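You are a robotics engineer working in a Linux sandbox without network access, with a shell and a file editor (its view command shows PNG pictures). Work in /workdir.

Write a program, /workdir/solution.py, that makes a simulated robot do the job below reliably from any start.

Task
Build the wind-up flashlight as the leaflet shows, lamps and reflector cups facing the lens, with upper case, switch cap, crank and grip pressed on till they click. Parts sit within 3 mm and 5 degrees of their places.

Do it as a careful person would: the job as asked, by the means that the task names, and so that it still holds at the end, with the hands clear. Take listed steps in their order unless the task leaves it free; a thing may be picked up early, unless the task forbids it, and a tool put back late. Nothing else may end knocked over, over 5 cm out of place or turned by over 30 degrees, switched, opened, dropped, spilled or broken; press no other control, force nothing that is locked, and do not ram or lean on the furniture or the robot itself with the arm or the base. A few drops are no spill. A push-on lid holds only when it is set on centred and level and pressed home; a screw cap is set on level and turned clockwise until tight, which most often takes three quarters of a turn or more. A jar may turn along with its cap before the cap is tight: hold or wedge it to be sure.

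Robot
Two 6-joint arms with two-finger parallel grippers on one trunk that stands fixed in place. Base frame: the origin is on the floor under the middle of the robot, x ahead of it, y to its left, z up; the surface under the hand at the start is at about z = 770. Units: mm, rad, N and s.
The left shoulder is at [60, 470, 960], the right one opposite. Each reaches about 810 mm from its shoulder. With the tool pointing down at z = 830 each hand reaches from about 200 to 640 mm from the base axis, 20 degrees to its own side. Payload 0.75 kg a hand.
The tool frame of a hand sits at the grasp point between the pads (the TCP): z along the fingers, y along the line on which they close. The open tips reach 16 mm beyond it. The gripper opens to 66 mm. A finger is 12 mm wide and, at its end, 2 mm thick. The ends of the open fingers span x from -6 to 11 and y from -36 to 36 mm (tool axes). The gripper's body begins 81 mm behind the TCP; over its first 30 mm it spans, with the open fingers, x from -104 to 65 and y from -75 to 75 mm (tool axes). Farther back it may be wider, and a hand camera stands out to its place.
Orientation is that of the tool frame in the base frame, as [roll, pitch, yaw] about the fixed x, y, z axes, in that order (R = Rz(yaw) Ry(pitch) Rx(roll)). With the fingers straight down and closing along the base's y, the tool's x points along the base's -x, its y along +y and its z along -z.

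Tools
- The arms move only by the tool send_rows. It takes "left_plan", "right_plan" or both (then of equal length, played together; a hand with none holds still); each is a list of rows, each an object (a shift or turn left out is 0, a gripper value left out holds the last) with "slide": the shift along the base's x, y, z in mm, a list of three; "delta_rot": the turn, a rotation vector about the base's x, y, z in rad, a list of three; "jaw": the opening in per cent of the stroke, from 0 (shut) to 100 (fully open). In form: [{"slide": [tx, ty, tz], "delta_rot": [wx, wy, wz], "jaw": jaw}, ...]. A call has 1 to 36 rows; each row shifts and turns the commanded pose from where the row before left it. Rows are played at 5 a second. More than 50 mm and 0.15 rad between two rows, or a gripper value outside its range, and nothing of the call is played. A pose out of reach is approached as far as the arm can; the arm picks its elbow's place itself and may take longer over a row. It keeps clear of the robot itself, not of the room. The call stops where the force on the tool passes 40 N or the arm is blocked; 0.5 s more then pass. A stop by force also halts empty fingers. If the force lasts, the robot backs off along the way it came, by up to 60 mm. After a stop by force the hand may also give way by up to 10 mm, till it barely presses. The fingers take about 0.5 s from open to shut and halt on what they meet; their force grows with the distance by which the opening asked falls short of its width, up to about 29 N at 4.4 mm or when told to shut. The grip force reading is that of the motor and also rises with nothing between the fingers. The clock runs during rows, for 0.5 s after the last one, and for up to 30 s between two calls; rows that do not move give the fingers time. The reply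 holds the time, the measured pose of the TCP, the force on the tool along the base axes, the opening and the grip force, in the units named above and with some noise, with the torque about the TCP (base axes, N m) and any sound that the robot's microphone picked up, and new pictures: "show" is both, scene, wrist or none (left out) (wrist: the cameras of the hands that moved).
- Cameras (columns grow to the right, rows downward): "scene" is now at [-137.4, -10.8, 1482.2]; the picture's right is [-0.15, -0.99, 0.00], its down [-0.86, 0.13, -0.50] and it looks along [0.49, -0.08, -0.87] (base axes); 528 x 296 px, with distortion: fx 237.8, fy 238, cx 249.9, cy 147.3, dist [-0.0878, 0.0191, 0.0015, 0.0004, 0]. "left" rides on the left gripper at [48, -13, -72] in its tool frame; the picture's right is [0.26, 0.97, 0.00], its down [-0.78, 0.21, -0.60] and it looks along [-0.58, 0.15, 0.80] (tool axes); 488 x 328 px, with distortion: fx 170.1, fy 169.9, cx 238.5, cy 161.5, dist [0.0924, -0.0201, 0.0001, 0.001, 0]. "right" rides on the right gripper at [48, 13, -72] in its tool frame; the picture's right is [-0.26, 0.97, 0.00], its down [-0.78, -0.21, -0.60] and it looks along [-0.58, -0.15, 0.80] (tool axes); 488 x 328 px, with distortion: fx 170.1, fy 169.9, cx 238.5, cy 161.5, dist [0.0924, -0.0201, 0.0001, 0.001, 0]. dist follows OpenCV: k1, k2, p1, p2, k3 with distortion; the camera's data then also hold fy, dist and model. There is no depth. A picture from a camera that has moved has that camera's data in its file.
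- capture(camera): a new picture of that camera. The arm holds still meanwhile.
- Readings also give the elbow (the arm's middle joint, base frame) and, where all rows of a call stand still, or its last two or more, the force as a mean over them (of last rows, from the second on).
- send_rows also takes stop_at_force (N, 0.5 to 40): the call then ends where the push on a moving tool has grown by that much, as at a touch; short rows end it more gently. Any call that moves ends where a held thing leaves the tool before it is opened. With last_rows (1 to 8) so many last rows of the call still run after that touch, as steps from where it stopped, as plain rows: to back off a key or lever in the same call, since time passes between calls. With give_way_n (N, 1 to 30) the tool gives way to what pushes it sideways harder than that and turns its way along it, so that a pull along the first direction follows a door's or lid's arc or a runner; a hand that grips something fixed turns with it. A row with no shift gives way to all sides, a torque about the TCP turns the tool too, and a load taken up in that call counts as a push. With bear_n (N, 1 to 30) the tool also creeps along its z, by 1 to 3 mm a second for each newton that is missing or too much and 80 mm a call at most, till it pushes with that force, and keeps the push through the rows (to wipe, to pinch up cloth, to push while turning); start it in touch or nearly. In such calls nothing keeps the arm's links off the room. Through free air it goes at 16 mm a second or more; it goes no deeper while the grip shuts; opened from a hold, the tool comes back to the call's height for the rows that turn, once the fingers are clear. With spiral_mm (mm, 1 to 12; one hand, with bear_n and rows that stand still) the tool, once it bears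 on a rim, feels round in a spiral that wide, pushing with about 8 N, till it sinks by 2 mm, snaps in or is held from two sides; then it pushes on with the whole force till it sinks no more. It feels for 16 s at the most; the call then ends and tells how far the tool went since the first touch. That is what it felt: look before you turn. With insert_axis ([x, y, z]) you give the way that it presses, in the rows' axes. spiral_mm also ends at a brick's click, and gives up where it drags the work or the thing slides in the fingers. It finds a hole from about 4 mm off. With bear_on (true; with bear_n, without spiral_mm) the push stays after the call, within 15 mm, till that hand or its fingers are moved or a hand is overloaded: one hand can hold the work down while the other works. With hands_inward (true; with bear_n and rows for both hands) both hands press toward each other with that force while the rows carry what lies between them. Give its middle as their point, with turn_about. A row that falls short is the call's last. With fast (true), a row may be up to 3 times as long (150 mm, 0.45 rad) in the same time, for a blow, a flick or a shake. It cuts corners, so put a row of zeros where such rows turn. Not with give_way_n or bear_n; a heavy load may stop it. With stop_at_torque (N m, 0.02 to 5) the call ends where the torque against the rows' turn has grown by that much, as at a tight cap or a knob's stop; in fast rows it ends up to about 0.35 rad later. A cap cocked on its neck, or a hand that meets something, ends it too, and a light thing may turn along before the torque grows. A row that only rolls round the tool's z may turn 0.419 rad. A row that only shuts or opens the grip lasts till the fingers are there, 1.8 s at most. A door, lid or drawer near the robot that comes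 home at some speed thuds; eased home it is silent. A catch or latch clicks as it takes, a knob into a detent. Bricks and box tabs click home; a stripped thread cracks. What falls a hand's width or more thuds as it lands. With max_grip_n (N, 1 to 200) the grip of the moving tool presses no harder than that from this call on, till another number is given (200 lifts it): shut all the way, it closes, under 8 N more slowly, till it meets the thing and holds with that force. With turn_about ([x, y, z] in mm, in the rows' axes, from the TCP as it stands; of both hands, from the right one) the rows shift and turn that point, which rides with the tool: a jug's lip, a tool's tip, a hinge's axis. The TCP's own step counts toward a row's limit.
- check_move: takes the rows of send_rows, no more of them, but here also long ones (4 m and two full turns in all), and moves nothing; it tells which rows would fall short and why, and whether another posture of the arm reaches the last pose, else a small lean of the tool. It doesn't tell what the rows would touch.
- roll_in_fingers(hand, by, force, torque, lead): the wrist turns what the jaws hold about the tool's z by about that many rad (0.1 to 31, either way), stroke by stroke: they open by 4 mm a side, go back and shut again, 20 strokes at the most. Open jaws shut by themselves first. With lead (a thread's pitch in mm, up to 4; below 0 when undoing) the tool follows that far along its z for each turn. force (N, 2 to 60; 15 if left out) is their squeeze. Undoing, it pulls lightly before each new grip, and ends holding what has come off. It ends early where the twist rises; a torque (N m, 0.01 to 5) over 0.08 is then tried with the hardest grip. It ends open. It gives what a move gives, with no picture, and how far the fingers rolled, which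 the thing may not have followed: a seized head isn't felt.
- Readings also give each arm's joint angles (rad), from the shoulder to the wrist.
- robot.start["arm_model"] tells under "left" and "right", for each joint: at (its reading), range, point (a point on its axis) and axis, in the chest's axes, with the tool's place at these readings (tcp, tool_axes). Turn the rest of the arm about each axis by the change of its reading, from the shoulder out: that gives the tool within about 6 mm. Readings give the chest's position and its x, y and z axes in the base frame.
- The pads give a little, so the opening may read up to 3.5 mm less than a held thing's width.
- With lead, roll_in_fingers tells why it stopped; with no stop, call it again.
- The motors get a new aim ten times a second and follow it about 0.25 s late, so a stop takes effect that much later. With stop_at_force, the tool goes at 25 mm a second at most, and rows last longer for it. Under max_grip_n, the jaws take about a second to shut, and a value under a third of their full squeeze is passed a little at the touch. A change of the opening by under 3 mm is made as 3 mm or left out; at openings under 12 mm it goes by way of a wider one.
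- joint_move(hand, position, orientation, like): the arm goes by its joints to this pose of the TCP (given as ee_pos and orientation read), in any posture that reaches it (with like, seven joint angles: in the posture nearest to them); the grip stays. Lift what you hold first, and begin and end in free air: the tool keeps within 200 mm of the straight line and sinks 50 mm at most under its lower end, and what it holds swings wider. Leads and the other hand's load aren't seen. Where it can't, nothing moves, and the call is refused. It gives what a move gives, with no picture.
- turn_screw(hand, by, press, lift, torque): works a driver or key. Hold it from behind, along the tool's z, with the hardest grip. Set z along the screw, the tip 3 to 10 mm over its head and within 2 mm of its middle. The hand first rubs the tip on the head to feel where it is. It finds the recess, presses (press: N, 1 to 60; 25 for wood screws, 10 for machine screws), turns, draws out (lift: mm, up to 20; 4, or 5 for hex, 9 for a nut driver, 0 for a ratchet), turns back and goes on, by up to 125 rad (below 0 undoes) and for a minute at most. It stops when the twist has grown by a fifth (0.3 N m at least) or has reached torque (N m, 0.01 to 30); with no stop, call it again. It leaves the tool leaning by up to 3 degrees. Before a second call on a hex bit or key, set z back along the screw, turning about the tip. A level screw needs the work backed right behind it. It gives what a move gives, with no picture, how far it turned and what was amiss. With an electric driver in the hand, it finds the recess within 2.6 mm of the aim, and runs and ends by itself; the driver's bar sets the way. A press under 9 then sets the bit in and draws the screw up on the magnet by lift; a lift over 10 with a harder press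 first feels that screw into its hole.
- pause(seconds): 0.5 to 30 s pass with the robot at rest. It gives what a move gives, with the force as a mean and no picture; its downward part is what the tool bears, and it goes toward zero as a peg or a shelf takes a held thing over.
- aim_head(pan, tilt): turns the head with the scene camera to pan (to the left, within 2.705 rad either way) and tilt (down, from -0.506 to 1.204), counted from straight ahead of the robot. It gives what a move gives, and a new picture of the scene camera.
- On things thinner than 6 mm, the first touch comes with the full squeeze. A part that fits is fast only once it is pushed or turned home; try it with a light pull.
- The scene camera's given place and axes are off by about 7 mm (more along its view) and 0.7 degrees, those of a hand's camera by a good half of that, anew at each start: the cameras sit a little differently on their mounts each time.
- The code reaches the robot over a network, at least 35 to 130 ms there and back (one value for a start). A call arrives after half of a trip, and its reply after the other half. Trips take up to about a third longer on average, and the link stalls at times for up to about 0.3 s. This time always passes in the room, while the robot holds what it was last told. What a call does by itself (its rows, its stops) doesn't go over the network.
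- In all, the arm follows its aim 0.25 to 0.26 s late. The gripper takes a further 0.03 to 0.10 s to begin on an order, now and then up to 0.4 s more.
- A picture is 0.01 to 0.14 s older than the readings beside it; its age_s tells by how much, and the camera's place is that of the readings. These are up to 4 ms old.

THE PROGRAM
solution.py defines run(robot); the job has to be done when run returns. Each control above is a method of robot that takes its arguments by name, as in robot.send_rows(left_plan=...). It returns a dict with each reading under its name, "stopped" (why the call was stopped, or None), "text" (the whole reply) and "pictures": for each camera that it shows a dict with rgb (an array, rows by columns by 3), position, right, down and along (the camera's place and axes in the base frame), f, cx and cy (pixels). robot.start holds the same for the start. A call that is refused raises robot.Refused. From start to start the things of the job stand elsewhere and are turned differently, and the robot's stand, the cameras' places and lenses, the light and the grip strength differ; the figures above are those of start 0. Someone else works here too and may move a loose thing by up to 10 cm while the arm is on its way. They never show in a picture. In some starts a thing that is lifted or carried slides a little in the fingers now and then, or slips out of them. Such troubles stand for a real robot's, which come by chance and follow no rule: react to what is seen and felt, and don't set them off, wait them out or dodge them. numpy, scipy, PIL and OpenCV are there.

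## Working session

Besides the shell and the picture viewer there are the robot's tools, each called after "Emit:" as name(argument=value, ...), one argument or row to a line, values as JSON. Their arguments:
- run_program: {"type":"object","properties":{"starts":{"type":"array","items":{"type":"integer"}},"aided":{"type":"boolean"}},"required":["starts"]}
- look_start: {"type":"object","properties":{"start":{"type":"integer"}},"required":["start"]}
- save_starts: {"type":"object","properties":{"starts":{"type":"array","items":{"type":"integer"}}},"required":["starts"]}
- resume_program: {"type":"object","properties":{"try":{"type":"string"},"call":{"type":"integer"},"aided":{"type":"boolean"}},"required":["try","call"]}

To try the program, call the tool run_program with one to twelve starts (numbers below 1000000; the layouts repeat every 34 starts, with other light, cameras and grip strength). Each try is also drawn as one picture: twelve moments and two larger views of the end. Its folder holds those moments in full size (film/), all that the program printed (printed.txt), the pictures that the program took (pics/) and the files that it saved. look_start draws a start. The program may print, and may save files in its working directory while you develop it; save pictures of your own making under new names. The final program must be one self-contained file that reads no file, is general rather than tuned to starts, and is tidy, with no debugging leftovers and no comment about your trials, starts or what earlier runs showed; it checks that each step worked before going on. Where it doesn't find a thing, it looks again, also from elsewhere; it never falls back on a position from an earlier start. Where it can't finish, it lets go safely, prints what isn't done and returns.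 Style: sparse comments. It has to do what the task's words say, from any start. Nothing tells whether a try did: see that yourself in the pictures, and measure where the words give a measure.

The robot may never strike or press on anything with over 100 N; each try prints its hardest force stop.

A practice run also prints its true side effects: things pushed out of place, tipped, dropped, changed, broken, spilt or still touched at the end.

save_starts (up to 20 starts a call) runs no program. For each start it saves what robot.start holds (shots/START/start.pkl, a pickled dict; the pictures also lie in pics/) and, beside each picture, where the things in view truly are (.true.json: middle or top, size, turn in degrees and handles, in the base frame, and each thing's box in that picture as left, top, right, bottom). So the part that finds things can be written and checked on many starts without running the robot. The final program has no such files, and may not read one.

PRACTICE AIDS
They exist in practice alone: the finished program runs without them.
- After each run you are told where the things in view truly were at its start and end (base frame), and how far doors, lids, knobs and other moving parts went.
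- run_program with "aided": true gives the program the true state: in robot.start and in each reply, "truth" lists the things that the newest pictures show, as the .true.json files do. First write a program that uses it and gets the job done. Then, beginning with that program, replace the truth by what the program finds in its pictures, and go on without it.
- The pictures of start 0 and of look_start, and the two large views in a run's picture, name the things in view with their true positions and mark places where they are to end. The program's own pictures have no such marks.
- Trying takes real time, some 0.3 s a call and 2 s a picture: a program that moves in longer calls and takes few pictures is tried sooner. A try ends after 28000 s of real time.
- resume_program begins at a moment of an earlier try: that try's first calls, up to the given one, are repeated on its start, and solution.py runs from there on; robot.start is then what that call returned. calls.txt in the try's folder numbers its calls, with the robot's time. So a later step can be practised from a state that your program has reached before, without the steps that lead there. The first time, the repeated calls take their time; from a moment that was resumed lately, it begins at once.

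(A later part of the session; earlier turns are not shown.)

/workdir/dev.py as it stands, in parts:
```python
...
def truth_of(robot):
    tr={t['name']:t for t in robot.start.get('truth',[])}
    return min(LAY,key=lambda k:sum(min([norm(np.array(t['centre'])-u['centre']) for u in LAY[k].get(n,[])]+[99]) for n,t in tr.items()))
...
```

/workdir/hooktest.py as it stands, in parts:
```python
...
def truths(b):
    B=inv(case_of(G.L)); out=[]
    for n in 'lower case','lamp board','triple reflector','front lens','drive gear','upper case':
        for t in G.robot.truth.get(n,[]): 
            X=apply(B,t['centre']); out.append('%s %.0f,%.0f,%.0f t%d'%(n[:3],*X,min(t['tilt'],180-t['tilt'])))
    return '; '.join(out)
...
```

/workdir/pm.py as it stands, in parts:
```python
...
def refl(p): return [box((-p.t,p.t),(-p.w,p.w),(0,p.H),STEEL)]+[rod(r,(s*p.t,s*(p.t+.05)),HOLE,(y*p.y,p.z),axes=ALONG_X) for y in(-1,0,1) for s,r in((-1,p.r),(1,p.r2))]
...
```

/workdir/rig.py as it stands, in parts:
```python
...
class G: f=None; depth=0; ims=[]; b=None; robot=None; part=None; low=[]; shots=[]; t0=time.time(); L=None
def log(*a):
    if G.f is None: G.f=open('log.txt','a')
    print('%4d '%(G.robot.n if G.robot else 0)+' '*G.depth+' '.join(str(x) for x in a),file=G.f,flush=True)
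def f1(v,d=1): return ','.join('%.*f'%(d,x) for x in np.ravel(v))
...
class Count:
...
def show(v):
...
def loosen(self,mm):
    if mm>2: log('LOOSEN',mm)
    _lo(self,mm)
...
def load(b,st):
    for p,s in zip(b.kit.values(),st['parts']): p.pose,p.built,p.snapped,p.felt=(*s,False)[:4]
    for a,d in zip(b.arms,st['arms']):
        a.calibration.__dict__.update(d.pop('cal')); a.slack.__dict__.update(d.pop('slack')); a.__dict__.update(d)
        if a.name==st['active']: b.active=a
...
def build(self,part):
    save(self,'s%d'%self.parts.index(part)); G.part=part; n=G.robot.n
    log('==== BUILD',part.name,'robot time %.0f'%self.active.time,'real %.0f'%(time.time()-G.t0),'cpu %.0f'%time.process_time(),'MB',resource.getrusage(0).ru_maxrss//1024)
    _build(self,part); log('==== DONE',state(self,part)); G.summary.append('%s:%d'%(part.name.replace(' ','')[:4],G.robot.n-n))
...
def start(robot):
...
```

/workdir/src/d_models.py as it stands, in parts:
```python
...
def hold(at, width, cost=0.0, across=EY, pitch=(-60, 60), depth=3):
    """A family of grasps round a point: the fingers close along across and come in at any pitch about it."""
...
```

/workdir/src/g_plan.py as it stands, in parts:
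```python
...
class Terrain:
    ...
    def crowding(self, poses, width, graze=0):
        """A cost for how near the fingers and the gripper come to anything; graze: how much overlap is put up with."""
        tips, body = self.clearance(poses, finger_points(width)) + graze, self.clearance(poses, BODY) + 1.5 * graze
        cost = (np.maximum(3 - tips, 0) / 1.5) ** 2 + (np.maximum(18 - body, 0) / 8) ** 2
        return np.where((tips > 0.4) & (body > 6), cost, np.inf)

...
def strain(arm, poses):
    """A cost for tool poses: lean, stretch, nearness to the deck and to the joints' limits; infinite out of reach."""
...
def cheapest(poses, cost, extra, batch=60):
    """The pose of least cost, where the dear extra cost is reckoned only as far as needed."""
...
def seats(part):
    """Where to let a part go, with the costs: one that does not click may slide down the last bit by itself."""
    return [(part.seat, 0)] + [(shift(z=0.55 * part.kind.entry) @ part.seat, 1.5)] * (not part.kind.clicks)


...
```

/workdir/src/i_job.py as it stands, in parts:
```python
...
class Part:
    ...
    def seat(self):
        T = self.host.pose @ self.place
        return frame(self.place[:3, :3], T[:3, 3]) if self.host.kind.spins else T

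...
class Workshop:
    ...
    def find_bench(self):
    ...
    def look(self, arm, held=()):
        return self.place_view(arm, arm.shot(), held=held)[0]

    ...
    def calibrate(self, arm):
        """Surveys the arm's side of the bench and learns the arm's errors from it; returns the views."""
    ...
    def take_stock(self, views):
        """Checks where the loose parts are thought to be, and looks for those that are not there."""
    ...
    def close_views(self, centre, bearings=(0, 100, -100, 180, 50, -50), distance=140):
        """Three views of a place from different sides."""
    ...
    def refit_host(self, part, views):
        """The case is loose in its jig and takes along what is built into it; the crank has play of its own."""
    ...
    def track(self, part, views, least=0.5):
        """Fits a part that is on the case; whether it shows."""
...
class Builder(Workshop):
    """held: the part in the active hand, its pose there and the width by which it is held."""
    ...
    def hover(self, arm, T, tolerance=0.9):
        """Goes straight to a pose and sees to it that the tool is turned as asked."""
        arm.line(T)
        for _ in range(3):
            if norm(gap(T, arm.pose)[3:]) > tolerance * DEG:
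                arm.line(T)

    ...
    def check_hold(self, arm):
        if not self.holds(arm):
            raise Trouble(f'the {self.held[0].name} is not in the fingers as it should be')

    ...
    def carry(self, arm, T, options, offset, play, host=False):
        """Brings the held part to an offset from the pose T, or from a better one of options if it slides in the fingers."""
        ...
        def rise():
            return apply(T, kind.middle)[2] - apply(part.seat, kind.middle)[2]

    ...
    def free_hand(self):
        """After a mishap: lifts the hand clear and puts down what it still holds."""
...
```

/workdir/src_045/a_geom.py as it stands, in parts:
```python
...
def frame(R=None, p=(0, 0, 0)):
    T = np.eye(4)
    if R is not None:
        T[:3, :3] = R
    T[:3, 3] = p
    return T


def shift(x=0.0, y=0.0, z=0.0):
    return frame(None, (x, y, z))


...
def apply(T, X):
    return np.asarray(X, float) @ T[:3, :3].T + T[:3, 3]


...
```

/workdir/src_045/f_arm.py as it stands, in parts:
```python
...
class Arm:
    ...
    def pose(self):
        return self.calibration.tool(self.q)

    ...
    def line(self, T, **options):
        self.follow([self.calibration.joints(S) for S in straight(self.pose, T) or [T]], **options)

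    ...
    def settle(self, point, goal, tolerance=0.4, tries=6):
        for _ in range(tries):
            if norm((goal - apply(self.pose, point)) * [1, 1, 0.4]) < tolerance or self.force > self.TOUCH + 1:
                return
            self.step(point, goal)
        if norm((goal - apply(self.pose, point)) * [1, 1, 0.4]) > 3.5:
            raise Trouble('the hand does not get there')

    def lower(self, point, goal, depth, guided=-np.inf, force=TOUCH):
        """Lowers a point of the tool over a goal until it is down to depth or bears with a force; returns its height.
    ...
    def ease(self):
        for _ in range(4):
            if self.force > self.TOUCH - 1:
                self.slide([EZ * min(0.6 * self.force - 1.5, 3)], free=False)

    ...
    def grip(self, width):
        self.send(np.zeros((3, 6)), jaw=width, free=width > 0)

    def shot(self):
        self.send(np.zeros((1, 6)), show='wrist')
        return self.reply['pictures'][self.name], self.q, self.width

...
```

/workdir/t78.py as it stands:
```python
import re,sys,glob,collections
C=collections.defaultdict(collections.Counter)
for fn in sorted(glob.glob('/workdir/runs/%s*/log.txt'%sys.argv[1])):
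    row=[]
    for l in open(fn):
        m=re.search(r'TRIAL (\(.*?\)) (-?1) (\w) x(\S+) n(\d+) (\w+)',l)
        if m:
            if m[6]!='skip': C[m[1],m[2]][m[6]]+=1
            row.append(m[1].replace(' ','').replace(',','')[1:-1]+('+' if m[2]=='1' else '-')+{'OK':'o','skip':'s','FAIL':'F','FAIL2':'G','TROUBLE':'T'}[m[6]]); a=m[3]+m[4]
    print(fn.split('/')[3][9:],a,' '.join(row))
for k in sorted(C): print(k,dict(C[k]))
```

```bash
cd /workdir && for r in 181 186 127; do echo "-- $r"; grep -A2 "TRIAL" runs/048_start$r/log.txt | grep "TRIAL\|after" | sed 's/^ *[0-9]* *TRIAL//; s/ c[0-9.]* / /; s/low [^;]*t0;//' | awk '/after/{print; next} {printf "%s%s%s %s %s", $1,$2,$3,$4,$8; for(i=NF-3;i<=NF;i++) printf " %s",$i; print ""}' | cut -c1-170; done
```

```text
-- 181
(7,5,1) 1 FAIL -2.5,-1.7,15.2|2 -3.4,-1.1,14.0|4 -3.3,-1.0,14.0|2 L-3.6,-0.4,12.5|6
      after low -1,1,17 t1; lam 49,1,20 t1; tri 59,1,20 t1; fro 70,3,20 t3; dri 17,1,39 t2; upp -4,-2,49 t8
(7,5,1) -1 FAIL 1.2,-0.8,15.9|-2 2.0,-0.2,14.4|-1 2.0,-0.0,14.6|-1 L0.0,0.0,12.8|7
      after  lam 50,-1,19 t0; tri 59,-2,19 t0; fro 70,-2,20 t3; dri 17,-1,39 t2; upp -1,3,48 t5
(9,0,1) 1 OK -0.4,2.0,14.4|1 L-0.2,2.0,8.8|2 U1.3,0.6,6.5|0 L-0.1,-0.4,4.2|2
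(9,0,1) -1 OK -0.3,2.2,16.2|-2 L0.5,2.3,8.2|-1 U-0.0,1.4,6.0|-2 L-0.5,0.4,3.7|0
(9,0,0) 1 OK -0.8,2.1,16.5|1 L-1.3,2.5,9.2|8 U3.1,2.3,6.8|1 L0.0,-0.1,3.7|3
(9,0,0) -1 OK -0.4,2.3,16.4|-1 L-0.8,2.7,8.6|0 U0.0,0.3,6.1|-2 L0.4,0.3,3.4|-3
(9,5,1) 1 FAIL -0.2,0.6,14.8|1 -0.7,1.5,14.7|2 -0.7,1.5,14.8|2 L-0.6,2.0,11.9|8
      after  lam 50,2,19 t0; tri 60,2,19 t0; fro 70,2,19 t5; dri 18,1,39 t2; upp 0,0,48 t11
(9,5,1) -1 FAIL 1.0,-0.9,16.0|-2 1.6,-0.1,16.7|-2 1.7,-0.3,15.1|-1 L0.5,-0.0,12.8|6
      after  lam 49,0,19 t0; tri 60,0,19 t0; fro 70,-2,20 t3; dri 17,-1,39 t2; upp 0,3,48 t8
(7,5,1) 1 FAIL -2.9,-1.7,15.5|4 -3.3,-1.4,15.3|3 -4.1,-1.1,13.5|4 L-4.4,-0.5,13.5|6
      after low -1,1,18 t1; lam 49,1,20 t1; tri 59,1,20 t1; fro 69,3,20 t4; dri 17,2,40 t3; upp -5,-3,49 t7
(7,5,1) -1 FAIL 0.3,-0.5,16.6|2 0.3,0.1,16.4|4 0.4,1.3,16.4|6 L-0.2,0.9,16.2|8
      after low 0,0,22 t4; lam 50,1,21 t4; tri 61,1,21 t4; fro 70,-1,20 t3; dri 19,0,43 t3; upp -1,2,51 t7
(9,0,1) 1 FAIL -1.0,-0.5,19.1|3 -2.0,1.5,18.8|5 -2.9,2.0,17.8|5 L-1.1,1.9,17.3|6
      after  lam 50,1,19 t2; tri 60,1,19 t0; fro 70,1,19 t0; dri 17,0,39 t0; upp 0,0,49 t10
(9,0,1) -1 OK 0.2,1.7,15.9|-3 L-0.8,2.2,8.8|2 U0.0,0.9,7.5|-3 L-0.1,-0.4,4.9|-0
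(9,0,0) 1 OK -0.1,2.2,15.6|2 L-0.4,1.9,8.9|2 U2.9,1.6,7.1|1 L0.5,0.1,2.8|2
(9,0,0) -1 OK 0.1,2.2,16.9|-2 L0.1,2.2,7.3|3 U0.7,1.2,3.7|-2 L0.6,1.8,4.4|-1
(9,5,1) 1 FAIL -2.5,-1.0,14.5|3 -2.8,-1.0,14.3|3 -2.8,-1.0,14.4|2 L-3.4,-0.3,12.7|7
      after  lam 50,0,19 t0; tri 60,0,19 t0; fro 70,2,20 t2; dri 18,1,39 t2; upp -3,-4,49 t10
(9,5,1) -1 OK -0.4,2.2,15.2|-3 L0.9,2.2,8.5|2 U0.9,3.0,5.8|-3 L2.2,0.7,4.2|1
-- 186
(9,5,1) 1 FAIL -1.8,-2.5,14.3|1 -3.6,-1.0,14.1|3 -3.4,-0.6,14.4|2 L-4.3,-0.2,12.8|6
      after low -1,1,18 t1; lam 49,2,20 t1; tri 59,2,20 t1; fro 70,3,21 t5; dri 17,3,40 t5; upp -4,-3,49 t9
(9,5,1) -1 FAIL -0.1,-0.7,17.4|3 -0.6,0.1,17.1|4 0.3,1.2,17.4|5 L-0.0,1.2,17.2|7
      after  lam 49,-1,19 t0; tri 60,-1,19 t0; fro 70,-1,19 t2; dri 17,0,39 t0; upp -1,-1,50 t8
(7,5,1) 1 FAIL -0.8,-1.1,15.2|1 -2.1,-0.4,14.3|3 -2.5,-0.2,14.0|3 L-3.2,0.4,11.5|6
      after  lam 49,1,19 t0; tri 59,1,19 t0; fro 70,3,20 t2; dri 17,2,39 t3; upp -3,-1,48 t7
(7,5,1) -1 FAIL2 -0.5,2.9,13.6|1 L-1.8,2.1,9.3|6 U-1.6,3.4,9.6|4 L-2.4,2.3,8.9|10
      after  lam 49,0,19 t0; tri 60,0,19 t0; fro 69,0,19 t3; dri 16,0,40 t9; upp -4,-2,40 t6
(9,0,1) 1 OK -1.0,1.7,15.9|1 L1.8,1.4,6.3|-1 U2.5,2.5,9.0|1 L-0.1,-0.0,4.3|1
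(9,0,1) -1 OK 0.8,2.0,15.4|-4 L0.2,2.4,7.8|1 U-1.4,-0.4,8.2|-2 L0.4,0.4,3.6|-2
(9,0,0) 1 OK 0.0,1.4,16.4|0 L-1.4,1.6,8.6|6 U2.8,2.0,6.9|3 L-0.9,-0.6,3.3|2
(9,0,0) -1 OK -0.1,2.3,16.0|-3 L0.3,2.8,8.0|-0 U-1.1,-0.5,10.9|-4 L-0.3,1.0,3.8|-2
(9,5,1) 1 FAIL -3.4,-2.9,14.7|2 -4.4,-2.5,13.7|3 -4.7,-1.5,14.2|4 L-3.5,0.0,13.1|6
      after low 0,3,19 t4; lam 50,4,21 t4; tri 61,4,21 t4; fro 71,5,22 t6; dri 18,5,41 t5; upp -2,-2,50 t9
(9,5,1) -1 FAIL 0.5,0.6,17.5|1 0.1,1.2,16.6|4 -0.5,0.7,16.4|5 L-0.6,0.7,16.2|6
      after low 1,1,22 t4; lam 51,3,22 t4; tri 61,3,21 t4; fro 71,3,20 t3; dri 20,2,43 t4; upp 0,4,51 t7
(7,5,1) 1 FAIL -0.3,0.3,15.4|0 -0.4,1.6,15.0|2 -0.6,3.2,14.8|2 L-0.1,3.6,13.7|8
      after low -1,3,21 t7; lam 49,5,23 t7; tri 59,5,23 t7; fro 70,5,22 t7; dri 18,7,42 t9; upp 1,3,51 t10
(7,5,1) -1 FAIL 0.7,-0.9,17.0|1 0.5,-0.3,16.6|2 0.5,0.3,16.1|0 L-2.8,2.2,12.3|8
      after  lam 49,2,20 t4; tri 60,1,19 t0; fro 71,2,19 t0; dri 17,1,39 t0; upp -2,0,47 t5
(9,0,1) 1 FAIL -1.4,0.1,18.6|3 -1.0,0.6,18.6|3 -2.1,1.6,18.2|6 L-1.5,2.0,17.6|8
      after  lam 49,3,19 t2; tri 60,3,19 t1; fro 71,2,19 t0; dri 17,1,39 t0; upp 2,1,50 t12
(9,0,1) -1 OK -0.1,2.4,16.0|-4 L0.4,2.4,7.2|-1 U-0.8,0.3,9.0|-3 L0.1,1.5,3.5|0
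(9,0,0) 1 FAIL FAIL 0.2,-2.1,16.4|1 -0.4,1.6,16.3|2 L-1.1,1.7,12.5|9
      after  lam 50,3,19 t0; tri 61,4,19 t0; fro 71,4,19 t0; dri 18,2,39 t1; upp 2,0,47 t11
(9,0,0) -1 OK -0.1,2.2,15.0|-2 L-0.1,2.9,8.2|0 U-1.3,-0.4,9.5|-3 L0.5,0.5,4.7|-1
-- 127
(9,5,1) 1 FAIL -4.0,-2.2,14.5|3 -4.3,-1.8,14.5|2 -4.5,-1.4,14.0|3 L-4.7,-0.8,13.9|6
      after low -1,2,18 t2; lam 50,1,20 t2; tri 60,3,20 t2; fro 70,3,20 t4; dri 17,3,40 t3; upp -5,-2,50 t10
(9,5,1) -1 FAIL 0.0,-1.7,17.7|3 0.4,0.6,17.4|5 -0.2,1.4,16.3|6 L-1.2,1.4,14.7|8
      after low 0,-2,21 t8; lam 50,0,23 t9; tri 61,1,23 t9; fro 71,1,23 t8; dri 18,2,43 t8; upp -1,1,47 t9
(7,5,1) 1 FAIL -0.2,0.0,15.7|2 -1.1,0.4,15.5|4 -1.8,0.6,15.2|6 L-2.8,1.1,14.9|9
      after low -1,2,20 t5; lam 49,3,22 t5; tri 60,4,22 t5; fro 69,4,22 t9; dri 17,5,41 t10; upp -3,0,51 t9
(7,5,1) -1 OK 0.1,1.7,14.1|-3 L-0.6,2.0,7.9|4 U1.3,0.4,8.1|-0 L2.3,-0.2,4.0|2
(9,0,1) 1 OK -1.3,1.7,14.3|2 L0.8,1.9,7.7|2 U2.5,1.8,5.7|2 L-0.4,-0.1,4.0|2
(9,0,1) -1 OK 0.3,1.6,16.2|-2 L0.4,1.4,8.4|0 U-1.6,0.3,7.5|-3 L-0.1,0.4,3.7|-1
(9,0,0) 1 OK -0.8,2.2,17.5|-0 L1.0,2.1,8.6|1 U0.9,2.0,8.9|-0 L-0.3,-0.5,4.5|1
(9,0,0) -1 OK -0.1,2.3,17.2|-2 L-0.9,2.5,8.4|2 U0.1,1.0,6.1|-4 L-0.4,0.5,3.7|-1
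(9,5,1) 1 FAIL -2.8,-1.9,14.8|2 -3.2,-1.5,14.6|3 -3.9,-1.1,13.9|2 L-3.8,-0.1,13.5|8
      after low 0,2,18 t2; lam 50,3,20 t2; tri 60,3,20 t2; fro 70,4,20 t4; dri 18,4,40 t4; upp -3,-1,50 t9
(9,5,1) -1 FAIL 0.3,-1.9,17.8|-2 -0.1,-0.0,15.9|-2 0.7,2.4,13.2|-3 L-0.5,1.5,11.1|8
      after low 1,0,23 t4; lam 51,0,21 t4; tri 62,0,20 t4; fro 71,0,20 t1; dri 19,2,44 t9; upp 0,4,46 t10
(7,5,1) 1 FAIL -1.6,-0.6,16.3|2 -1.6,-0.6,15.9|4 -3.0,0.2,15.5|7 L-3.3,0.4,15.3|9
      after low 0,2,21 t7; lam 49,3,23 t7; tri 60,3,23 t7; fro 70,5,22 t8; dri 17,6,42 t9; upp -3,0,52 t9
(7,5,1) -1 FAIL 0.2,-0.1,17.0|4 0.4,0.4,17.0|5 -0.1,0.6,16.8|7 L-0.3,0.5,16.8|9
      after low 1,0,23 t4; lam 51,0,21 t4; tri 61,0,20 t4; fro 71,0,20 t3; dri 20,0,43 t6; upp 0,4,52 t7
(9,0,1) 1 FAIL -0.6,-1.6,20.3|4 -0.9,-0.5,19.2|5 -1.7,0.8,18.5|7 L-2.0,1.2,18.4|7
      after  lam 49,2,19 t2; tri 60,2,19 t1; fro 70,2,19 t0; dri 17,1,39 t0; upp -2,2,50 t9
(9,0,1) -1 OK 0.4,1.8,16.5|-4 L1.1,1.6,7.4|2 U-0.1,1.6,8.4|-2 L-1.0,0.4,3.9|2
(9,0,0) 1 OK -0.4,2.2,16.4|0 L2.4,2.0,6.6|-0 U0.1,0.1,6.4|1 L0.3,-0.4,4.2|1
(9,0,0) -1 OK 0.1,1.8,16.0|-3 L0.7,1.7,8.6|2 U-1.9,2.2,7.2|-3 L-0.1,-0.4,4.8|2
```

```bash
cd /workdir
cat > hooktest2.py <<'EOF'
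import rig
from rig import *
from hooktest import truths
def pinch(self, x, y):
    reflector, terrain = self.kit['reflector'], self.terrain()
    holds = np.array([h[0] for h in hold((x, y, 25), 48, pitch=(-52.5, 52.5))])
    poses = reflector.seat @ holds
    choices = [cheapest(poses, strain(arm, poses) + (arm is not self.active), lambda T: terrain.crowding(T, 58)) for arm in self.arms]
    arm, (T, c) = min(zip(self.arms, choices), key=lambda choice: choice[1][1])
    G_ = inv(reflector.seat) @ T
    self.use(arm)
    self.go(arm, shift(z=28) @ T, 58, terrain)
    self.refit_host(reflector, [self.look(arm)])
    self.hover(arm, shift(z=14) @ reflector.seat @ G_)
    self.refit_host(reflector, [self.look(arm)])
    goal = apply(reflector.seat @ G_, PAD)
    arm.settle(PAD, goal + 10*EZ, 0.8, 4)
    h = arm.lower(PAD, goal, 0.5)
    arm.settle(PAD, goal, 0.4, 4)
    e = apply(arm.pose, PAD) - goal
    arm.grip(45); w = arm.width; e2 = apply(arm.pose, PAD) - goal
    arm.grip(58); self.loosen(1.0); arm.rise(18)
    log('PINCH', arm.name[0], show(T), 'c%.1f' % c, x, y, 'err', f1(e), 'then', f1(e2), 'w%.1f' % w)
def measure(b):
    views = b.close_views(np.array([50, 0, 20.0])); out = []
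    for n in 'lamp board', 'reflector', 'lens':
        p = b.kit[n]; b.track(p, views); out.append(apply(inv(p.seat), p.centre)[1])
    log('PLATES', f1(out), 'case', f1(b.kit['lower case'].pose[:2, 3]), truths(b))
def enter(self, arm, point, goal, side, roll, y):
    level = arm.pose
    def place(y, z): return goal + (0, side * y, z)
    def tilted(y, z):
        R = rot(EX * side * roll * DEG) @ level[:3, :3]
        return frame(R, place(y, z) - R @ point)
    def where():
        d = apply(arm.pose, point) - goal; return d[0], d[1]*side, d[2]
    if not strain(arm, tilted(0,12)[None])[0] < strain(arm, level[None])[0] + 14: return 'skip'
    tr=[]
    def note(tag=''): tr.append(tag+'%.1f,%.1f,%.1f|%.0f'%(*where(),arm.force))
    if roll:
        self.hover(arm, tilted(-1.5, 26))
        arm.settle(point, place(-1.5, 21), 0.5)
        arm.lower(point, place(-1.5, 0), 16); note()
        arm.ease()
        arm.settle(point, place(y, min(16.2, where()[2])), 0.5, 3); note()
        h = arm.lower(point, place(y, 0), 8.5); note('L')
    else:
        arm.settle(point, place(y, 18.5), 0.35); note()
        h = arm.lower(point, place(y, 0), 8.5); note('L')
    res = 'OK' if h < 9.9 else 'FAIL'
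    if res == 'OK':
        if roll:
            arm.line(frame(level[:3,:3], place(0.9, 7.5) - level[:3,:3] @ point)); note('U')
            arm.settle(point, place(0.9, 6.5), 0.6, 3)
        h = arm.lower(point, place(0.9, 0), 4.6); note('L')
        if h > 5.2: res = 'FAIL2'
    return res + ' ' + ' '.join(tr)
VARIANTS=[(0,0.9),(0,0.9),(0,0.9),(7,1.7),(7,1.7)]
def run(robot):
    G.robot=Count(robot); G.L=int(truth_of(robot)); b=Builder(G.robot)
    try:
        b.find_bench(); b.take_stock(sum((b.calibrate(a) for a in b.arms), []))
        for n in 'dynamo','first cell','second cell','drive gear','lamp board','reflector','lens': b.build(b.kit[n])
        part=b.kit['upper case']; G.part=part
        class Done(Exception): pass
        for side in 1,-1,1:
            measure(b)
            for x in -7.5, 7.5: pinch(b, x, 1.8*side)
            measure(b); todo=list(VARIANTS)
            def insert(arm,T):
                kind=part.kind
                while todo:
                    T = b.carry(arm, T, seats(part), EZ * (kind.entry + 9), SEAT_PLAY, True)
                    point=apply(b.held[1] @ inv(T) @ part.seat, kind.nose); goal=apply(part.seat,kind.nose)
                    v=todo.pop(0); n=G.robot.n; before=truths(b)
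                    try: r=enter(b,arm,point,goal,side,*v)
                    except Trouble as e: r='TROUBLE %s'%e
                    if r.startswith(('FAIL','TROU')): arm.shot(); r+='\n      before '+before+'\n      after '+truths(b)
                    log('TRIAL',v,side,arm.name[0],'x%.0f'%apply(arm.pose,PAD)[0],'n%d'%(G.robot.n-n),r)
                    b.check_hold(arm); arm.ease(); b.loosen(1.0)
                    arm.rise(max(goal[2] + kind.entry + 8 - apply(arm.pose, point)[2], 6))
                raise Done
            b.insert=insert
            try: b.build(part)
            except Done: pass
            b.free_hand(); part.dislike[:]=0
    except Exception: log(traceback.format_exc()); print(traceback.format_exc()[-600:])
EOF
cat > solution.py <<'EOF'
import sys; sys.path.insert(0,'/workdir'); import hooktest2
def run(robot): hooktest2.run(robot)
EOF
python - <<'EOF'
import pickle, hooktest2
from rig import *
# offline check of the pinch planning on saved states
for r in '047_start180','047_start177','046_start165','046_start174':
    st=pickle.load(open('runs/%s/s9.pkl'%r,'rb'))
    class R: start=pickle.load(open('shots/0/start.pkl','rb')); Refused=Exception
    b=Builder(R); load(b,st); t=b.terrain(); refl=b.kit['reflector']
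    for x in -7.5,7.5:
        poses=refl.seat@np.array([h[0] for h in hold((x,1.8,25),48,pitch=(-52.5,52.5))])
        print(r,x,[(show(T),round(float(c),1)) for T,c in [cheapest(poses,strain(a,poses),lambda T:t.crowding(T,58)) for a in b.arms]])
EOF
rm -f log.txt
```

```text
047_start180 -7.5 [('-', inf), ('T(58.4,1.7,40.4 l23)', 0.9)]
047_start180 7.5 [('-', inf), ('T(73.4,1.8,40.4 l23)', 0.8)]
047_start177 -7.5 [('-', inf), ('T(63.4,1.5,36.8 l53)', 5.1)]
047_start177 7.5 [('-', inf), ('T(78.4,1.5,36.8 l53)', 4.0)]
046_start165 -7.5 [('T(41.7,1.3,36.0 l52)', 12.7), ('-', inf)]
046_start165 7.5 [('-', inf), ('-', inf)]
046_start174 -7.5 [('T(47.0,1.9,40.0 l30)', 0.9), ('T(56.0,1.9,41.2 l15)', 0.3)]
046_start174 7.5 [('T(62.0,1.9,40.0 l30)', 1.0), ('T(69.3,1.9,41.5 l8)', 0.3)]
```

```bash
cd /workdir && sed -i 's/pitch=(-52.5, 52.5)/pitch=(-67.5, 67.5)/; s/^    G_ = inv(reflector.seat) @ T/    if T is None: return log("PINCH none")\n    G_ = inv(reflector.seat) @ T/' hooktest2.py && python -c "import hooktest2"
```

```text
(no output)
```

Emit:
run_program(
  starts=[180,182,184,186,172,174,133,177],
  aided=true,
)

```text
start 180: the program ran to its end; ended at 1785 s after 1127 calls; force stops 0; side effects: none; picture: runs/049_start180/film.png
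truly, at the start (base frame, mm): dynamo middle [583.0, 163.0, 782.0], turned 20.0 degrees; storage cell middle [335.0, 19.0, 777.0], turned -89.0 degrees; storage cell middle [522.0, 136.0, 789.0], turned 101.0 degrees; small gear middle [534.0, 303.0, 779.0], turned 85.0 degrees; middle gear middle [385.0, 216.0, 786.0], turned -77.0 degrees; drive gear middle [495.0, 89.0, 792.0], turned 90.0 degrees; lamp board middle [520.0, -165.0, 794.0], turned -90.0 degrees; triple reflector middle [456.0, -181.0, 794.0], turned 114.0 degrees; front lens middle [520.0, -225.0, 794.0], turned -90.0 degrees; upper case middle [410.0, -30.0, 792.0], turned -90.0 degrees; switch cap middle [579.0, -244.0, 774.0], turned -102.0 degrees; winding crank middle [451.0, -305.0, 786.0], turned -172.0 degrees; crank grip middle [373.0, -331.0, 777.0], turned -115.0 degrees; assembly board middle [460.0, -30.0, 779.0], turned -90.0 degrees; lower case middle [520.0, -30.0, 796.0], turned -90.0 degrees; new white battery middle [362.0, 380.0, 798.0], turned 147.0 degrees
truly, at the end (base frame, mm): dynamo middle [521.0, 22.0, 795.0], turned 1.0 degrees; storage cell middle [506.0, -64.0, 793.0], turned 64.0 degrees; storage cell middle [537.0, -64.0, 793.0], turned 57.0 degrees; small gear middle [534.0, 303.0, 779.0], turned 85.0 degrees; middle gear middle [386.0, 216.0, 786.0], turned -77.0 degrees; drive gear middle [521.0, -48.0, 818.0], turned 145.0 degrees; lamp board middle [522.0, -79.0, 798.0], turned -90.0 degrees; triple reflector middle [523.0, -90.0, 798.0], turned -90.0 degrees; front lens middle [523.0, -100.0, 798.0], turned -90.0 degrees; upper case middle [415.0, -27.0, 792.0], turned -60.0 degrees; winding crank middle [452.0, -304.0, 786.0], turned -172.0 degrees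; assembly board middle [461.0, -30.0, 779.0], turned -90.0 degrees; lower case middle [521.0, -30.0, 796.0], turned -90.0 degrees; battery stand middle [380.0, 425.0, 781.0], turned -90.0 degrees; flat battery box middle [658.0, -235.0, 791.0], turned -81.0 degrees; flashlight leaflet middle [725.0, 105.0, 903.0], turned -90.0 degrees
truly, parts that move: test key slides from 0 (shut) to 2 (open) mm: -0 at the start, -0 to -0 on the way, -0 at the end

start 182: the program ran to its end; ended at 2076 s after 1203 calls; force stops 0; side effects: none; picture: runs/049_start182/film.png
truly, at the start (base frame, mm): dynamo middle [483.0, -39.0, 791.0], turned -178.0 degrees; storage cell middle [419.0, -10.0, 789.0], turned -50.0 degrees; storage cell middle [589.0, 198.0, 789.0], turned -2.0 degrees; small gear middle [549.0, 248.0, 779.0], turned 150.0 degrees; middle gear middle [411.0, 181.0, 786.0], turned 155.0 degrees; drive gear middle [554.0, 61.0, 792.0], turned -135.0 degrees; lamp board middle [570.0, -215.0, 794.0], turned -90.0 degrees; triple reflector middle [634.0, -51.0, 785.0], turned 10.0 degrees; front lens middle [570.0, -275.0, 794.0], turned -90.0 degrees; upper case middle [451.0, -145.0, 792.0], turned -48.0 degrees; switch cap middle [617.0, -371.0, 774.0], turned 172.0 degrees; winding crank middle [644.0, -232.0, 779.0], turned -88.0 degrees; crank grip middle [469.0, -280.0, 786.0], turned -24.0 degrees; assembly board middle [510.0, -80.0, 779.0], turned -90.0 degrees; lower case middle [570.0, -80.0, 796.0], turned -90.0 degrees; flat battery box middle [708.0, -285.0, 791.0], turned -81.0 degrees
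truly, at the end (base frame, mm): dynamo middle [572.0, -28.0, 795.0], turned 166.0 degrees; storage cell middle [556.0, -114.0, 793.0], turned -101.0 degrees; small gear middle [549.0, 248.0, 779.0], turned 150.0 degrees; middle gear middle [411.0, 181.0, 786.0], turned 155.0 degrees; drive gear middle [571.0, -98.0, 818.0], turned -168.0 degrees; lamp board middle [572.0, -130.0, 798.0], turned -91.0 degrees; upper case middle [461.0, 9.0, 792.0], turned -90.0 degrees; winding crank middle [644.0, -232.0, 779.0], turned -88.0 degrees; crank grip middle [471.0, -278.0, 786.0], turned 65.0 degrees; assembly board middle [511.0, -80.0, 779.0], turned -90.0 degrees; lower case middle [571.0, -80.0, 796.0], turned -90.0 degrees; new white battery middle [412.0, 420.0, 798.0], turned 147.0 degrees; new white battery middle [412.0, 375.0, 798.0], turned 147.0 degrees; new white battery middle [412.0, 330.0, 798.0], turned 147.0 degrees; dead battery middle [448.0, 420.0, 798.0], turned 147.0 degrees; dead battery middle [448.0, 375.0, 798.0], turned 147.0 degrees
truly, parts that move: test key slides from 0 (shut) to 2 (open) mm: -0 at the start, -0 to -0 on the way, -0 at the end

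start 184: the program ran to its end; ended at 2196 s after 1262 calls; force stops 0; side effects: none; picture: runs/049_start184/film.png
truly, at the start (base frame, mm): dynamo middle [585.0, -55.0, 782.0], turned -109.0 degrees; storage cell middle [590.0, 160.0, 777.0], turned -92.0 degrees; storage cell middle [487.0, 283.0, 780.0], turned -150.0 degrees; small gear middle [488.0, 219.0, 788.0], turned 2.0 degrees; middle gear middle [383.0, 236.0, 786.0], turned -135.0 degrees; drive gear middle [344.0, 111.0, 790.0], turned 82.0 degrees; lamp board middle [520.0, -165.0, 794.0], turned -90.0 degrees; triple reflector middle [590.0, -117.0, 776.0], turned 8.0 degrees; front lens middle [520.0, -225.0, 794.0], turned -90.0 degrees; upper case middle [410.0, -30.0, 792.0], turned -90.0 degrees; switch cap middle [461.0, -87.0, 783.0], turned 125.0 degrees; winding crank middle [425.0, -176.0, 786.0], turned -105.0 degrees; crank grip middle [509.0, -320.0, 777.0], turned -119.0 degrees; assembly board middle [460.0, -30.0, 779.0], turned -90.0 degrees; new white battery middle [362.0, 380.0, 798.0], turned 147.0 degrees; lower case middle [520.0, -30.0, 796.0], turned -90.0 degrees
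truly, at the end (base frame, mm): dynamo middle [522.0, 22.0, 795.0], turned -64.0 degrees; storage cell middle [506.0, -64.0, 793.0], turned -168.0 degrees; small gear middle [489.0, 219.0, 788.0], turned 2.0 degrees; middle gear middle [384.0, 236.0, 786.0], turned -135.0 degrees; drive gear middle [521.0, -48.0, 818.0], turned -133.0 degrees; lamp board middle [521.0, -80.0, 798.0], turned -91.0 degrees; triple reflector middle [521.0, -90.0, 798.0], turned -90.0 degrees; front lens middle [521.0, -101.0, 798.0], turned -90.0 degrees; upper case middle [415.0, 77.0, 792.0], turned -90.0 degrees; winding crank middle [426.0, -176.0, 786.0], turned -105.0 degrees; crank grip middle [509.0, -320.0, 777.0], turned -119.0 degrees; assembly board middle [461.0, -30.0, 779.0], turned -90.0 degrees; lower case middle [521.0, -30.0, 796.0], turned -90.0 degrees; new white battery middle [362.0, 425.0, 798.0], turned 147.0 degrees; new white battery middle [362.0, 380.0, 798.0], turned 147.0 degrees; dead battery middle [398.0, 380.0, 798.0], turned 147.0 degrees
truly, parts that move: test key slides from 0 (shut) to 2 (open) mm: -0 at the start, -0 to -0 on the way, -0 at the end

start 186: the program ran to its end; ended at 1619 s after 1006 calls; force stops 0; side effects: none; picture: runs/049_start186/film.png
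truly, at the start (base frame, mm): dynamo middle [517.0, 136.0, 791.0], turned -155.0 degrees; storage cell middle [443.0, 86.0, 789.0], turned -98.0 degrees; storage cell middle [415.0, 303.0, 780.0], turned -147.0 degrees; small gear middle [431.0, 163.0, 788.0], turned -42.0 degrees; middle gear middle [347.0, 121.0, 786.0], turned 2.0 degrees; drive gear middle [319.0, 222.0, 792.0], turned 36.0 degrees; lamp board middle [470.0, -165.0, 794.0], turned -90.0 degrees; triple reflector middle [380.0, -335.0, 781.0], turned -32.0 degrees; front lens middle [470.0, -225.0, 794.0], turned -90.0 degrees; upper case middle [360.0, -30.0, 792.0], turned -90.0 degrees; switch cap middle [415.0, -159.0, 783.0], turned 147.0 degrees; winding crank middle [351.0, -162.0, 786.0], turned 13.0 degrees; crank grip middle [379.0, -270.0, 786.0], turned 17.0 degrees; assembly board middle [410.0, -30.0, 779.0], turned -90.0 degrees; lower case middle [470.0, -30.0, 796.0], turned -90.0 degrees; new white battery middle [312.0, 380.0, 798.0], turned 147.0 degrees
truly, at the end (base frame, mm): dynamo middle [471.0, 22.0, 795.0], turned 179.0 degrees; storage cell middle [456.0, -65.0, 793.0], turned -134.0 degrees; storage cell middle [486.0, -65.0, 793.0], turned 33.0 degrees; small gear middle [431.0, 163.0, 788.0], turned -42.0 degrees; middle gear middle [347.0, 121.0, 786.0], turned 2.0 degrees; drive gear middle [471.0, -49.0, 818.0], turned -166.0 degrees; lamp board middle [470.0, -81.0, 798.0], turned -91.0 degrees; triple reflector middle [470.0, -91.0, 798.0], turned -91.0 degrees; front lens middle [470.0, -102.0, 798.0], turned 89.0 degrees; upper case middle [364.0, -29.0, 792.0], turned -90.0 degrees; switch cap middle [415.0, -159.0, 783.0], turned 148.0 degrees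; winding crank middle [352.0, -162.0, 786.0], turned 13.0 degrees; crank grip middle [381.0, -269.0, 786.0], turned 57.0 degrees; assembly board middle [410.0, -30.0, 779.0], turned -90.0 degrees; lower case middle [471.0, -31.0, 796.0], turned -90.0 degrees; new white battery middle [312.0, 425.0, 798.0], turned 147.0 degrees

start 172: the program ran to its end; ended at 2185 s after 1256 calls; force stops 0; side effects: none; picture: runs/049_start172/film.png
truly, at the start (base frame, mm): dynamo middle [405.0, 206.0, 791.0], turned -2.0 degrees; storage cell middle [409.0, 117.0, 789.0], turned 98.0 degrees; storage cell middle [527.0, 206.0, 789.0], turned 62.0 degrees; small gear middle [504.0, 345.0, 779.0], turned -23.0 degrees; middle gear middle [580.0, 165.0, 782.0], turned 158.0 degrees; drive gear middle [406.0, 253.0, 792.0], turned 8.0 degrees; lamp board middle [520.0, -115.0, 794.0], turned -90.0 degrees; triple reflector middle [593.0, -151.0, 776.0], turned 72.0 degrees; front lens middle [520.0, -175.0, 794.0], turned -90.0 degrees; upper case middle [410.0, 20.0, 792.0], turned -90.0 degrees; switch cap middle [465.0, 25.0, 783.0], turned 158.0 degrees; winding crank middle [428.0, -273.0, 782.0], turned 55.0 degrees; crank grip middle [469.0, -67.0, 786.0], turned -15.0 degrees; assembly board middle [460.0, 20.0, 779.0], turned -90.0 degrees; lower case middle [520.0, 20.0, 796.0], turned -90.0 degrees; new white battery middle [362.0, 430.0, 798.0], turned 147.0 degrees
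truly, at the end (base frame, mm): dynamo middle [521.0, 72.0, 795.0], turned 142.0 degrees; storage cell middle [505.0, -14.0, 793.0], turned 59.0 degrees; storage cell middle [536.0, -14.0, 793.0], turned 146.0 degrees; small gear middle [504.0, 345.0, 779.0], turned -23.0 degrees; middle gear middle [580.0, 165.0, 782.0], turned 159.0 degrees; drive gear middle [521.0, 2.0, 818.0], turned 148.0 degrees; lamp board middle [521.0, -30.0, 798.0], turned -90.0 degrees; triple reflector middle [520.0, -41.0, 798.0], turned -90.0 degrees; front lens middle [520.0, -51.0, 798.0], turned -90.0 degrees; upper case middle [410.0, 101.0, 792.0], turned -90.0 degrees; switch cap middle [465.0, 25.0, 783.0], turned 158.0 degrees; winding crank middle [427.0, -273.0, 782.0], turned 56.0 degrees; crank grip middle [469.0, -67.0, 786.0], turned -15.0 degrees; assembly board middle [460.0, 20.0, 779.0], turned -90.0 degrees; lower case middle [520.0, 20.0, 796.0], turned -90.0 degrees; new white battery middle [362.0, 430.0, 798.0], turned 147.0 degrees
dynamo: the hand does not get there
reflector: the fingers are blocked
reflector: the fingers are blocked
reflector: the fingers are blocked
reflector: the fingers are blocked

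start 174: the program ran to its end; ended at 1619 s after 1000 calls; force stops 0; side effects: none; picture: runs/049_start174/film.png
truly, at the start (base frame, mm): dynamo middle [261.0, -120.0, 791.0], turned 149.0 degrees; storage cell middle [269.0, 132.0, 789.0], turned -135.0 degrees; small gear middle [391.0, 241.0, 788.0], turned -73.0 degrees; middle gear middle [486.0, 157.0, 781.0], turned 17.0 degrees; drive gear middle [324.0, 157.0, 792.0], turned -25.0 degrees; lamp board middle [420.0, -115.0, 794.0], turned -90.0 degrees; triple reflector middle [364.0, -150.0, 794.0], turned -16.0 degrees; front lens middle [420.0, -175.0, 794.0], turned -90.0 degrees; upper case middle [310.0, 20.0, 792.0], turned -90.0 degrees; switch cap middle [419.0, -226.0, 783.0], turned -145.0 degrees; winding crank middle [344.0, -268.0, 783.0], turned -79.0 degrees; crank grip middle [325.0, -80.0, 786.0], turned 43.0 degrees; assembly board middle [360.0, 20.0, 779.0], turned -90.0 degrees; lower case middle [420.0, 20.0, 796.0], turned -90.0 degrees; flashlight leaflet middle [615.0, 120.0, 903.0], turned -90.0 degrees; flat battery box middle [558.0, -185.0, 791.0], turned -81.0 degrees
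truly, at the end (base frame, mm): small gear middle [392.0, 240.0, 788.0], turned -72.0 degrees; drive gear middle [422.0, 1.0, 818.0], turned 28.0 degrees; lamp board middle [423.0, -31.0, 798.0], turned -90.0 degrees; upper case middle [315.0, 19.0, 792.0], turned -90.0 degrees; switch cap middle [421.0, -226.0, 783.0], turned -145.0 degrees; winding crank middle [346.0, -269.0, 783.0], turned -81.0 degrees; assembly board middle [361.0, 19.0, 779.0], turned -90.0 degrees; lower case middle [422.0, 19.0, 796.0], turned -90.0 degrees; flashlight leaflet middle [615.0, 120.0, 903.0], turned -90.0 degrees; flat battery box middle [558.0, -185.0, 791.0], turned -81.0 degrees; untested alkaline battery middle [542.0, -356.0, 779.0], turned 17.0 degrees; test battery box middle [542.0, -330.0, 791.0], turned -95.0 degrees; untested alkaline battery middle [539.0, -317.0, 779.0], turned 157.0 degrees; rechargeable battery middle [561.0, -499.0, 779.0], turned -14.0 degrees; rechargeable battery box middle [575.0, -466.0, 791.0], turned -104.0 degrees; rechargeable battery middle [578.0, -441.0, 779.0], turned -38.0 degrees

start 133: the program ran to its end; ended at 1721 s after 1037 calls; force stops 0; side effects: none; picture: runs/049_start133/film.png
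truly, at the start (base frame, mm): dynamo middle [483.0, 17.0, 782.0], turned 120.0 degrees; storage cell middle [351.0, 363.0, 780.0], turned 6.0 degrees; storage cell middle [443.0, 282.0, 789.0], turned 149.0 degrees; small gear middle [374.0, 277.0, 788.0], turned -52.0 degrees; middle gear middle [343.0, 197.0, 786.0], turned 44.0 degrees; drive gear middle [476.0, 195.0, 790.0], turned -156.0 degrees; lamp board middle [420.0, -65.0, 794.0], turned -90.0 degrees; triple reflector middle [358.0, -82.0, 794.0], turned -92.0 degrees; front lens middle [420.0, -125.0, 794.0], turned -90.0 degrees; upper case middle [310.0, 70.0, 792.0], turned -90.0 degrees; switch cap middle [366.0, 42.0, 783.0], turned -109.0 degrees; winding crank middle [300.0, -201.0, 785.0], turned 126.0 degrees; crank grip middle [362.0, -122.0, 786.0], turned -21.0 degrees; assembly board middle [360.0, 70.0, 779.0], turned -90.0 degrees; lower case middle [420.0, 70.0, 796.0], turned -90.0 degrees; flat battery box middle [558.0, -135.0, 791.0], turned -81.0 degrees
truly, at the end (base frame, mm): dynamo middle [421.0, 122.0, 795.0], turned 88.0 degrees; small gear middle [375.0, 277.0, 788.0], turned -52.0 degrees; middle gear middle [344.0, 197.0, 786.0], turned 44.0 degrees; drive gear middle [422.0, 52.0, 818.0], turned 71.0 degrees; upper case middle [302.0, 63.0, 792.0], turned -90.0 degrees; switch cap middle [367.0, 42.0, 783.0], turned -109.0 degrees; winding crank middle [301.0, -201.0, 785.0], turned 126.0 degrees; crank grip middle [363.0, -122.0, 786.0], turned -21.0 degrees; assembly board middle [361.0, 70.0, 779.0], turned -90.0 degrees; lower case middle [421.0, 71.0, 796.0], turned -90.0 degrees; flat battery box middle [558.0, -135.0, 791.0], turned -81.0 degrees; flashlight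 leaflet middle [623.0, 181.0, 903.0], turned -91.0 degrees; rechargeable battery middle [561.0, -449.0, 779.0], turned -14.0 degrees; rechargeable battery box middle [575.0, -416.0, 791.0], turned -104.0 degrees; rechargeable battery middle [576.0, -440.0, 779.0], turned 168.0 degrees; sponge middle [565.0, -530.0, 786.0]

start 177: the program ran to its end; ended at 1814 s after 1105 calls; force stops 0; side effects: none; picture: runs/049_start177/film.png
truly, at the start (base frame, mm): dynamo middle [406.0, 177.0, 791.0], turned 98.0 degrees; storage cell middle [572.0, 334.0, 780.0], turned 137.0 degrees; small gear middle [536.0, 208.0, 788.0], turned -78.0 degrees; middle gear middle [463.0, 129.0, 786.0], turned 22.0 degrees; drive gear middle [502.0, 283.0, 792.0], turned 77.0 degrees; lamp board middle [570.0, -115.0, 794.0], turned -90.0 degrees; triple reflector middle [644.0, -250.0, 776.0], turned -27.0 degrees; front lens middle [570.0, -175.0, 794.0], turned -90.0 degrees; upper case middle [460.0, 20.0, 792.0], turned -90.0 degrees; switch cap middle [569.0, -85.0, 783.0], turned 41.0 degrees; winding crank middle [435.0, -87.0, 786.0], turned 14.0 degrees; crank grip middle [408.0, -27.0, 786.0], turned -6.0 degrees; assembly board middle [510.0, 20.0, 779.0], turned -90.0 degrees; lower case middle [570.0, 20.0, 796.0], turned -90.0 degrees; new white battery middle [412.0, 430.0, 798.0], turned 147.0 degrees; dead battery middle [448.0, 430.0, 798.0], turned 147.0 degrees
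truly, at the end (base frame, mm): dynamo middle [571.0, 72.0, 795.0], turned -128.0 degrees; storage cell middle [587.0, -14.0, 793.0], turned 68.0 degrees; storage cell middle [557.0, -14.0, 793.0], turned -152.0 degrees; small gear middle [537.0, 208.0, 788.0], turned -78.0 degrees; middle gear middle [464.0, 129.0, 786.0], turned 22.0 degrees; drive gear middle [572.0, 2.0, 818.0], turned -34.0 degrees; triple reflector middle [573.0, -40.0, 798.0], turned -90.0 degrees; upper case middle [511.0, 265.0, 792.0], turned 0.0 degrees; winding crank middle [436.0, -87.0, 786.0], turned 15.0 degrees; crank grip middle [410.0, -25.0, 786.0], turned 65.0 degrees; battery stand middle [430.0, 475.0, 781.0], turned -90.0 degrees; assembly board middle [511.0, 20.0, 779.0], turned -90.0 degrees; lower case middle [572.0, 20.0, 796.0], turned -90.0 degrees; flashlight leaflet middle [771.0, 114.0, 903.0], turned -89.0 degrees; test battery box middle [692.0, -330.0, 791.0], turned -95.0 degrees
truly, parts that move: test key slides from 0 (shut) to 2 (open) mm: -0 at the start, -0 to -0 on the way, -0 at the end
```

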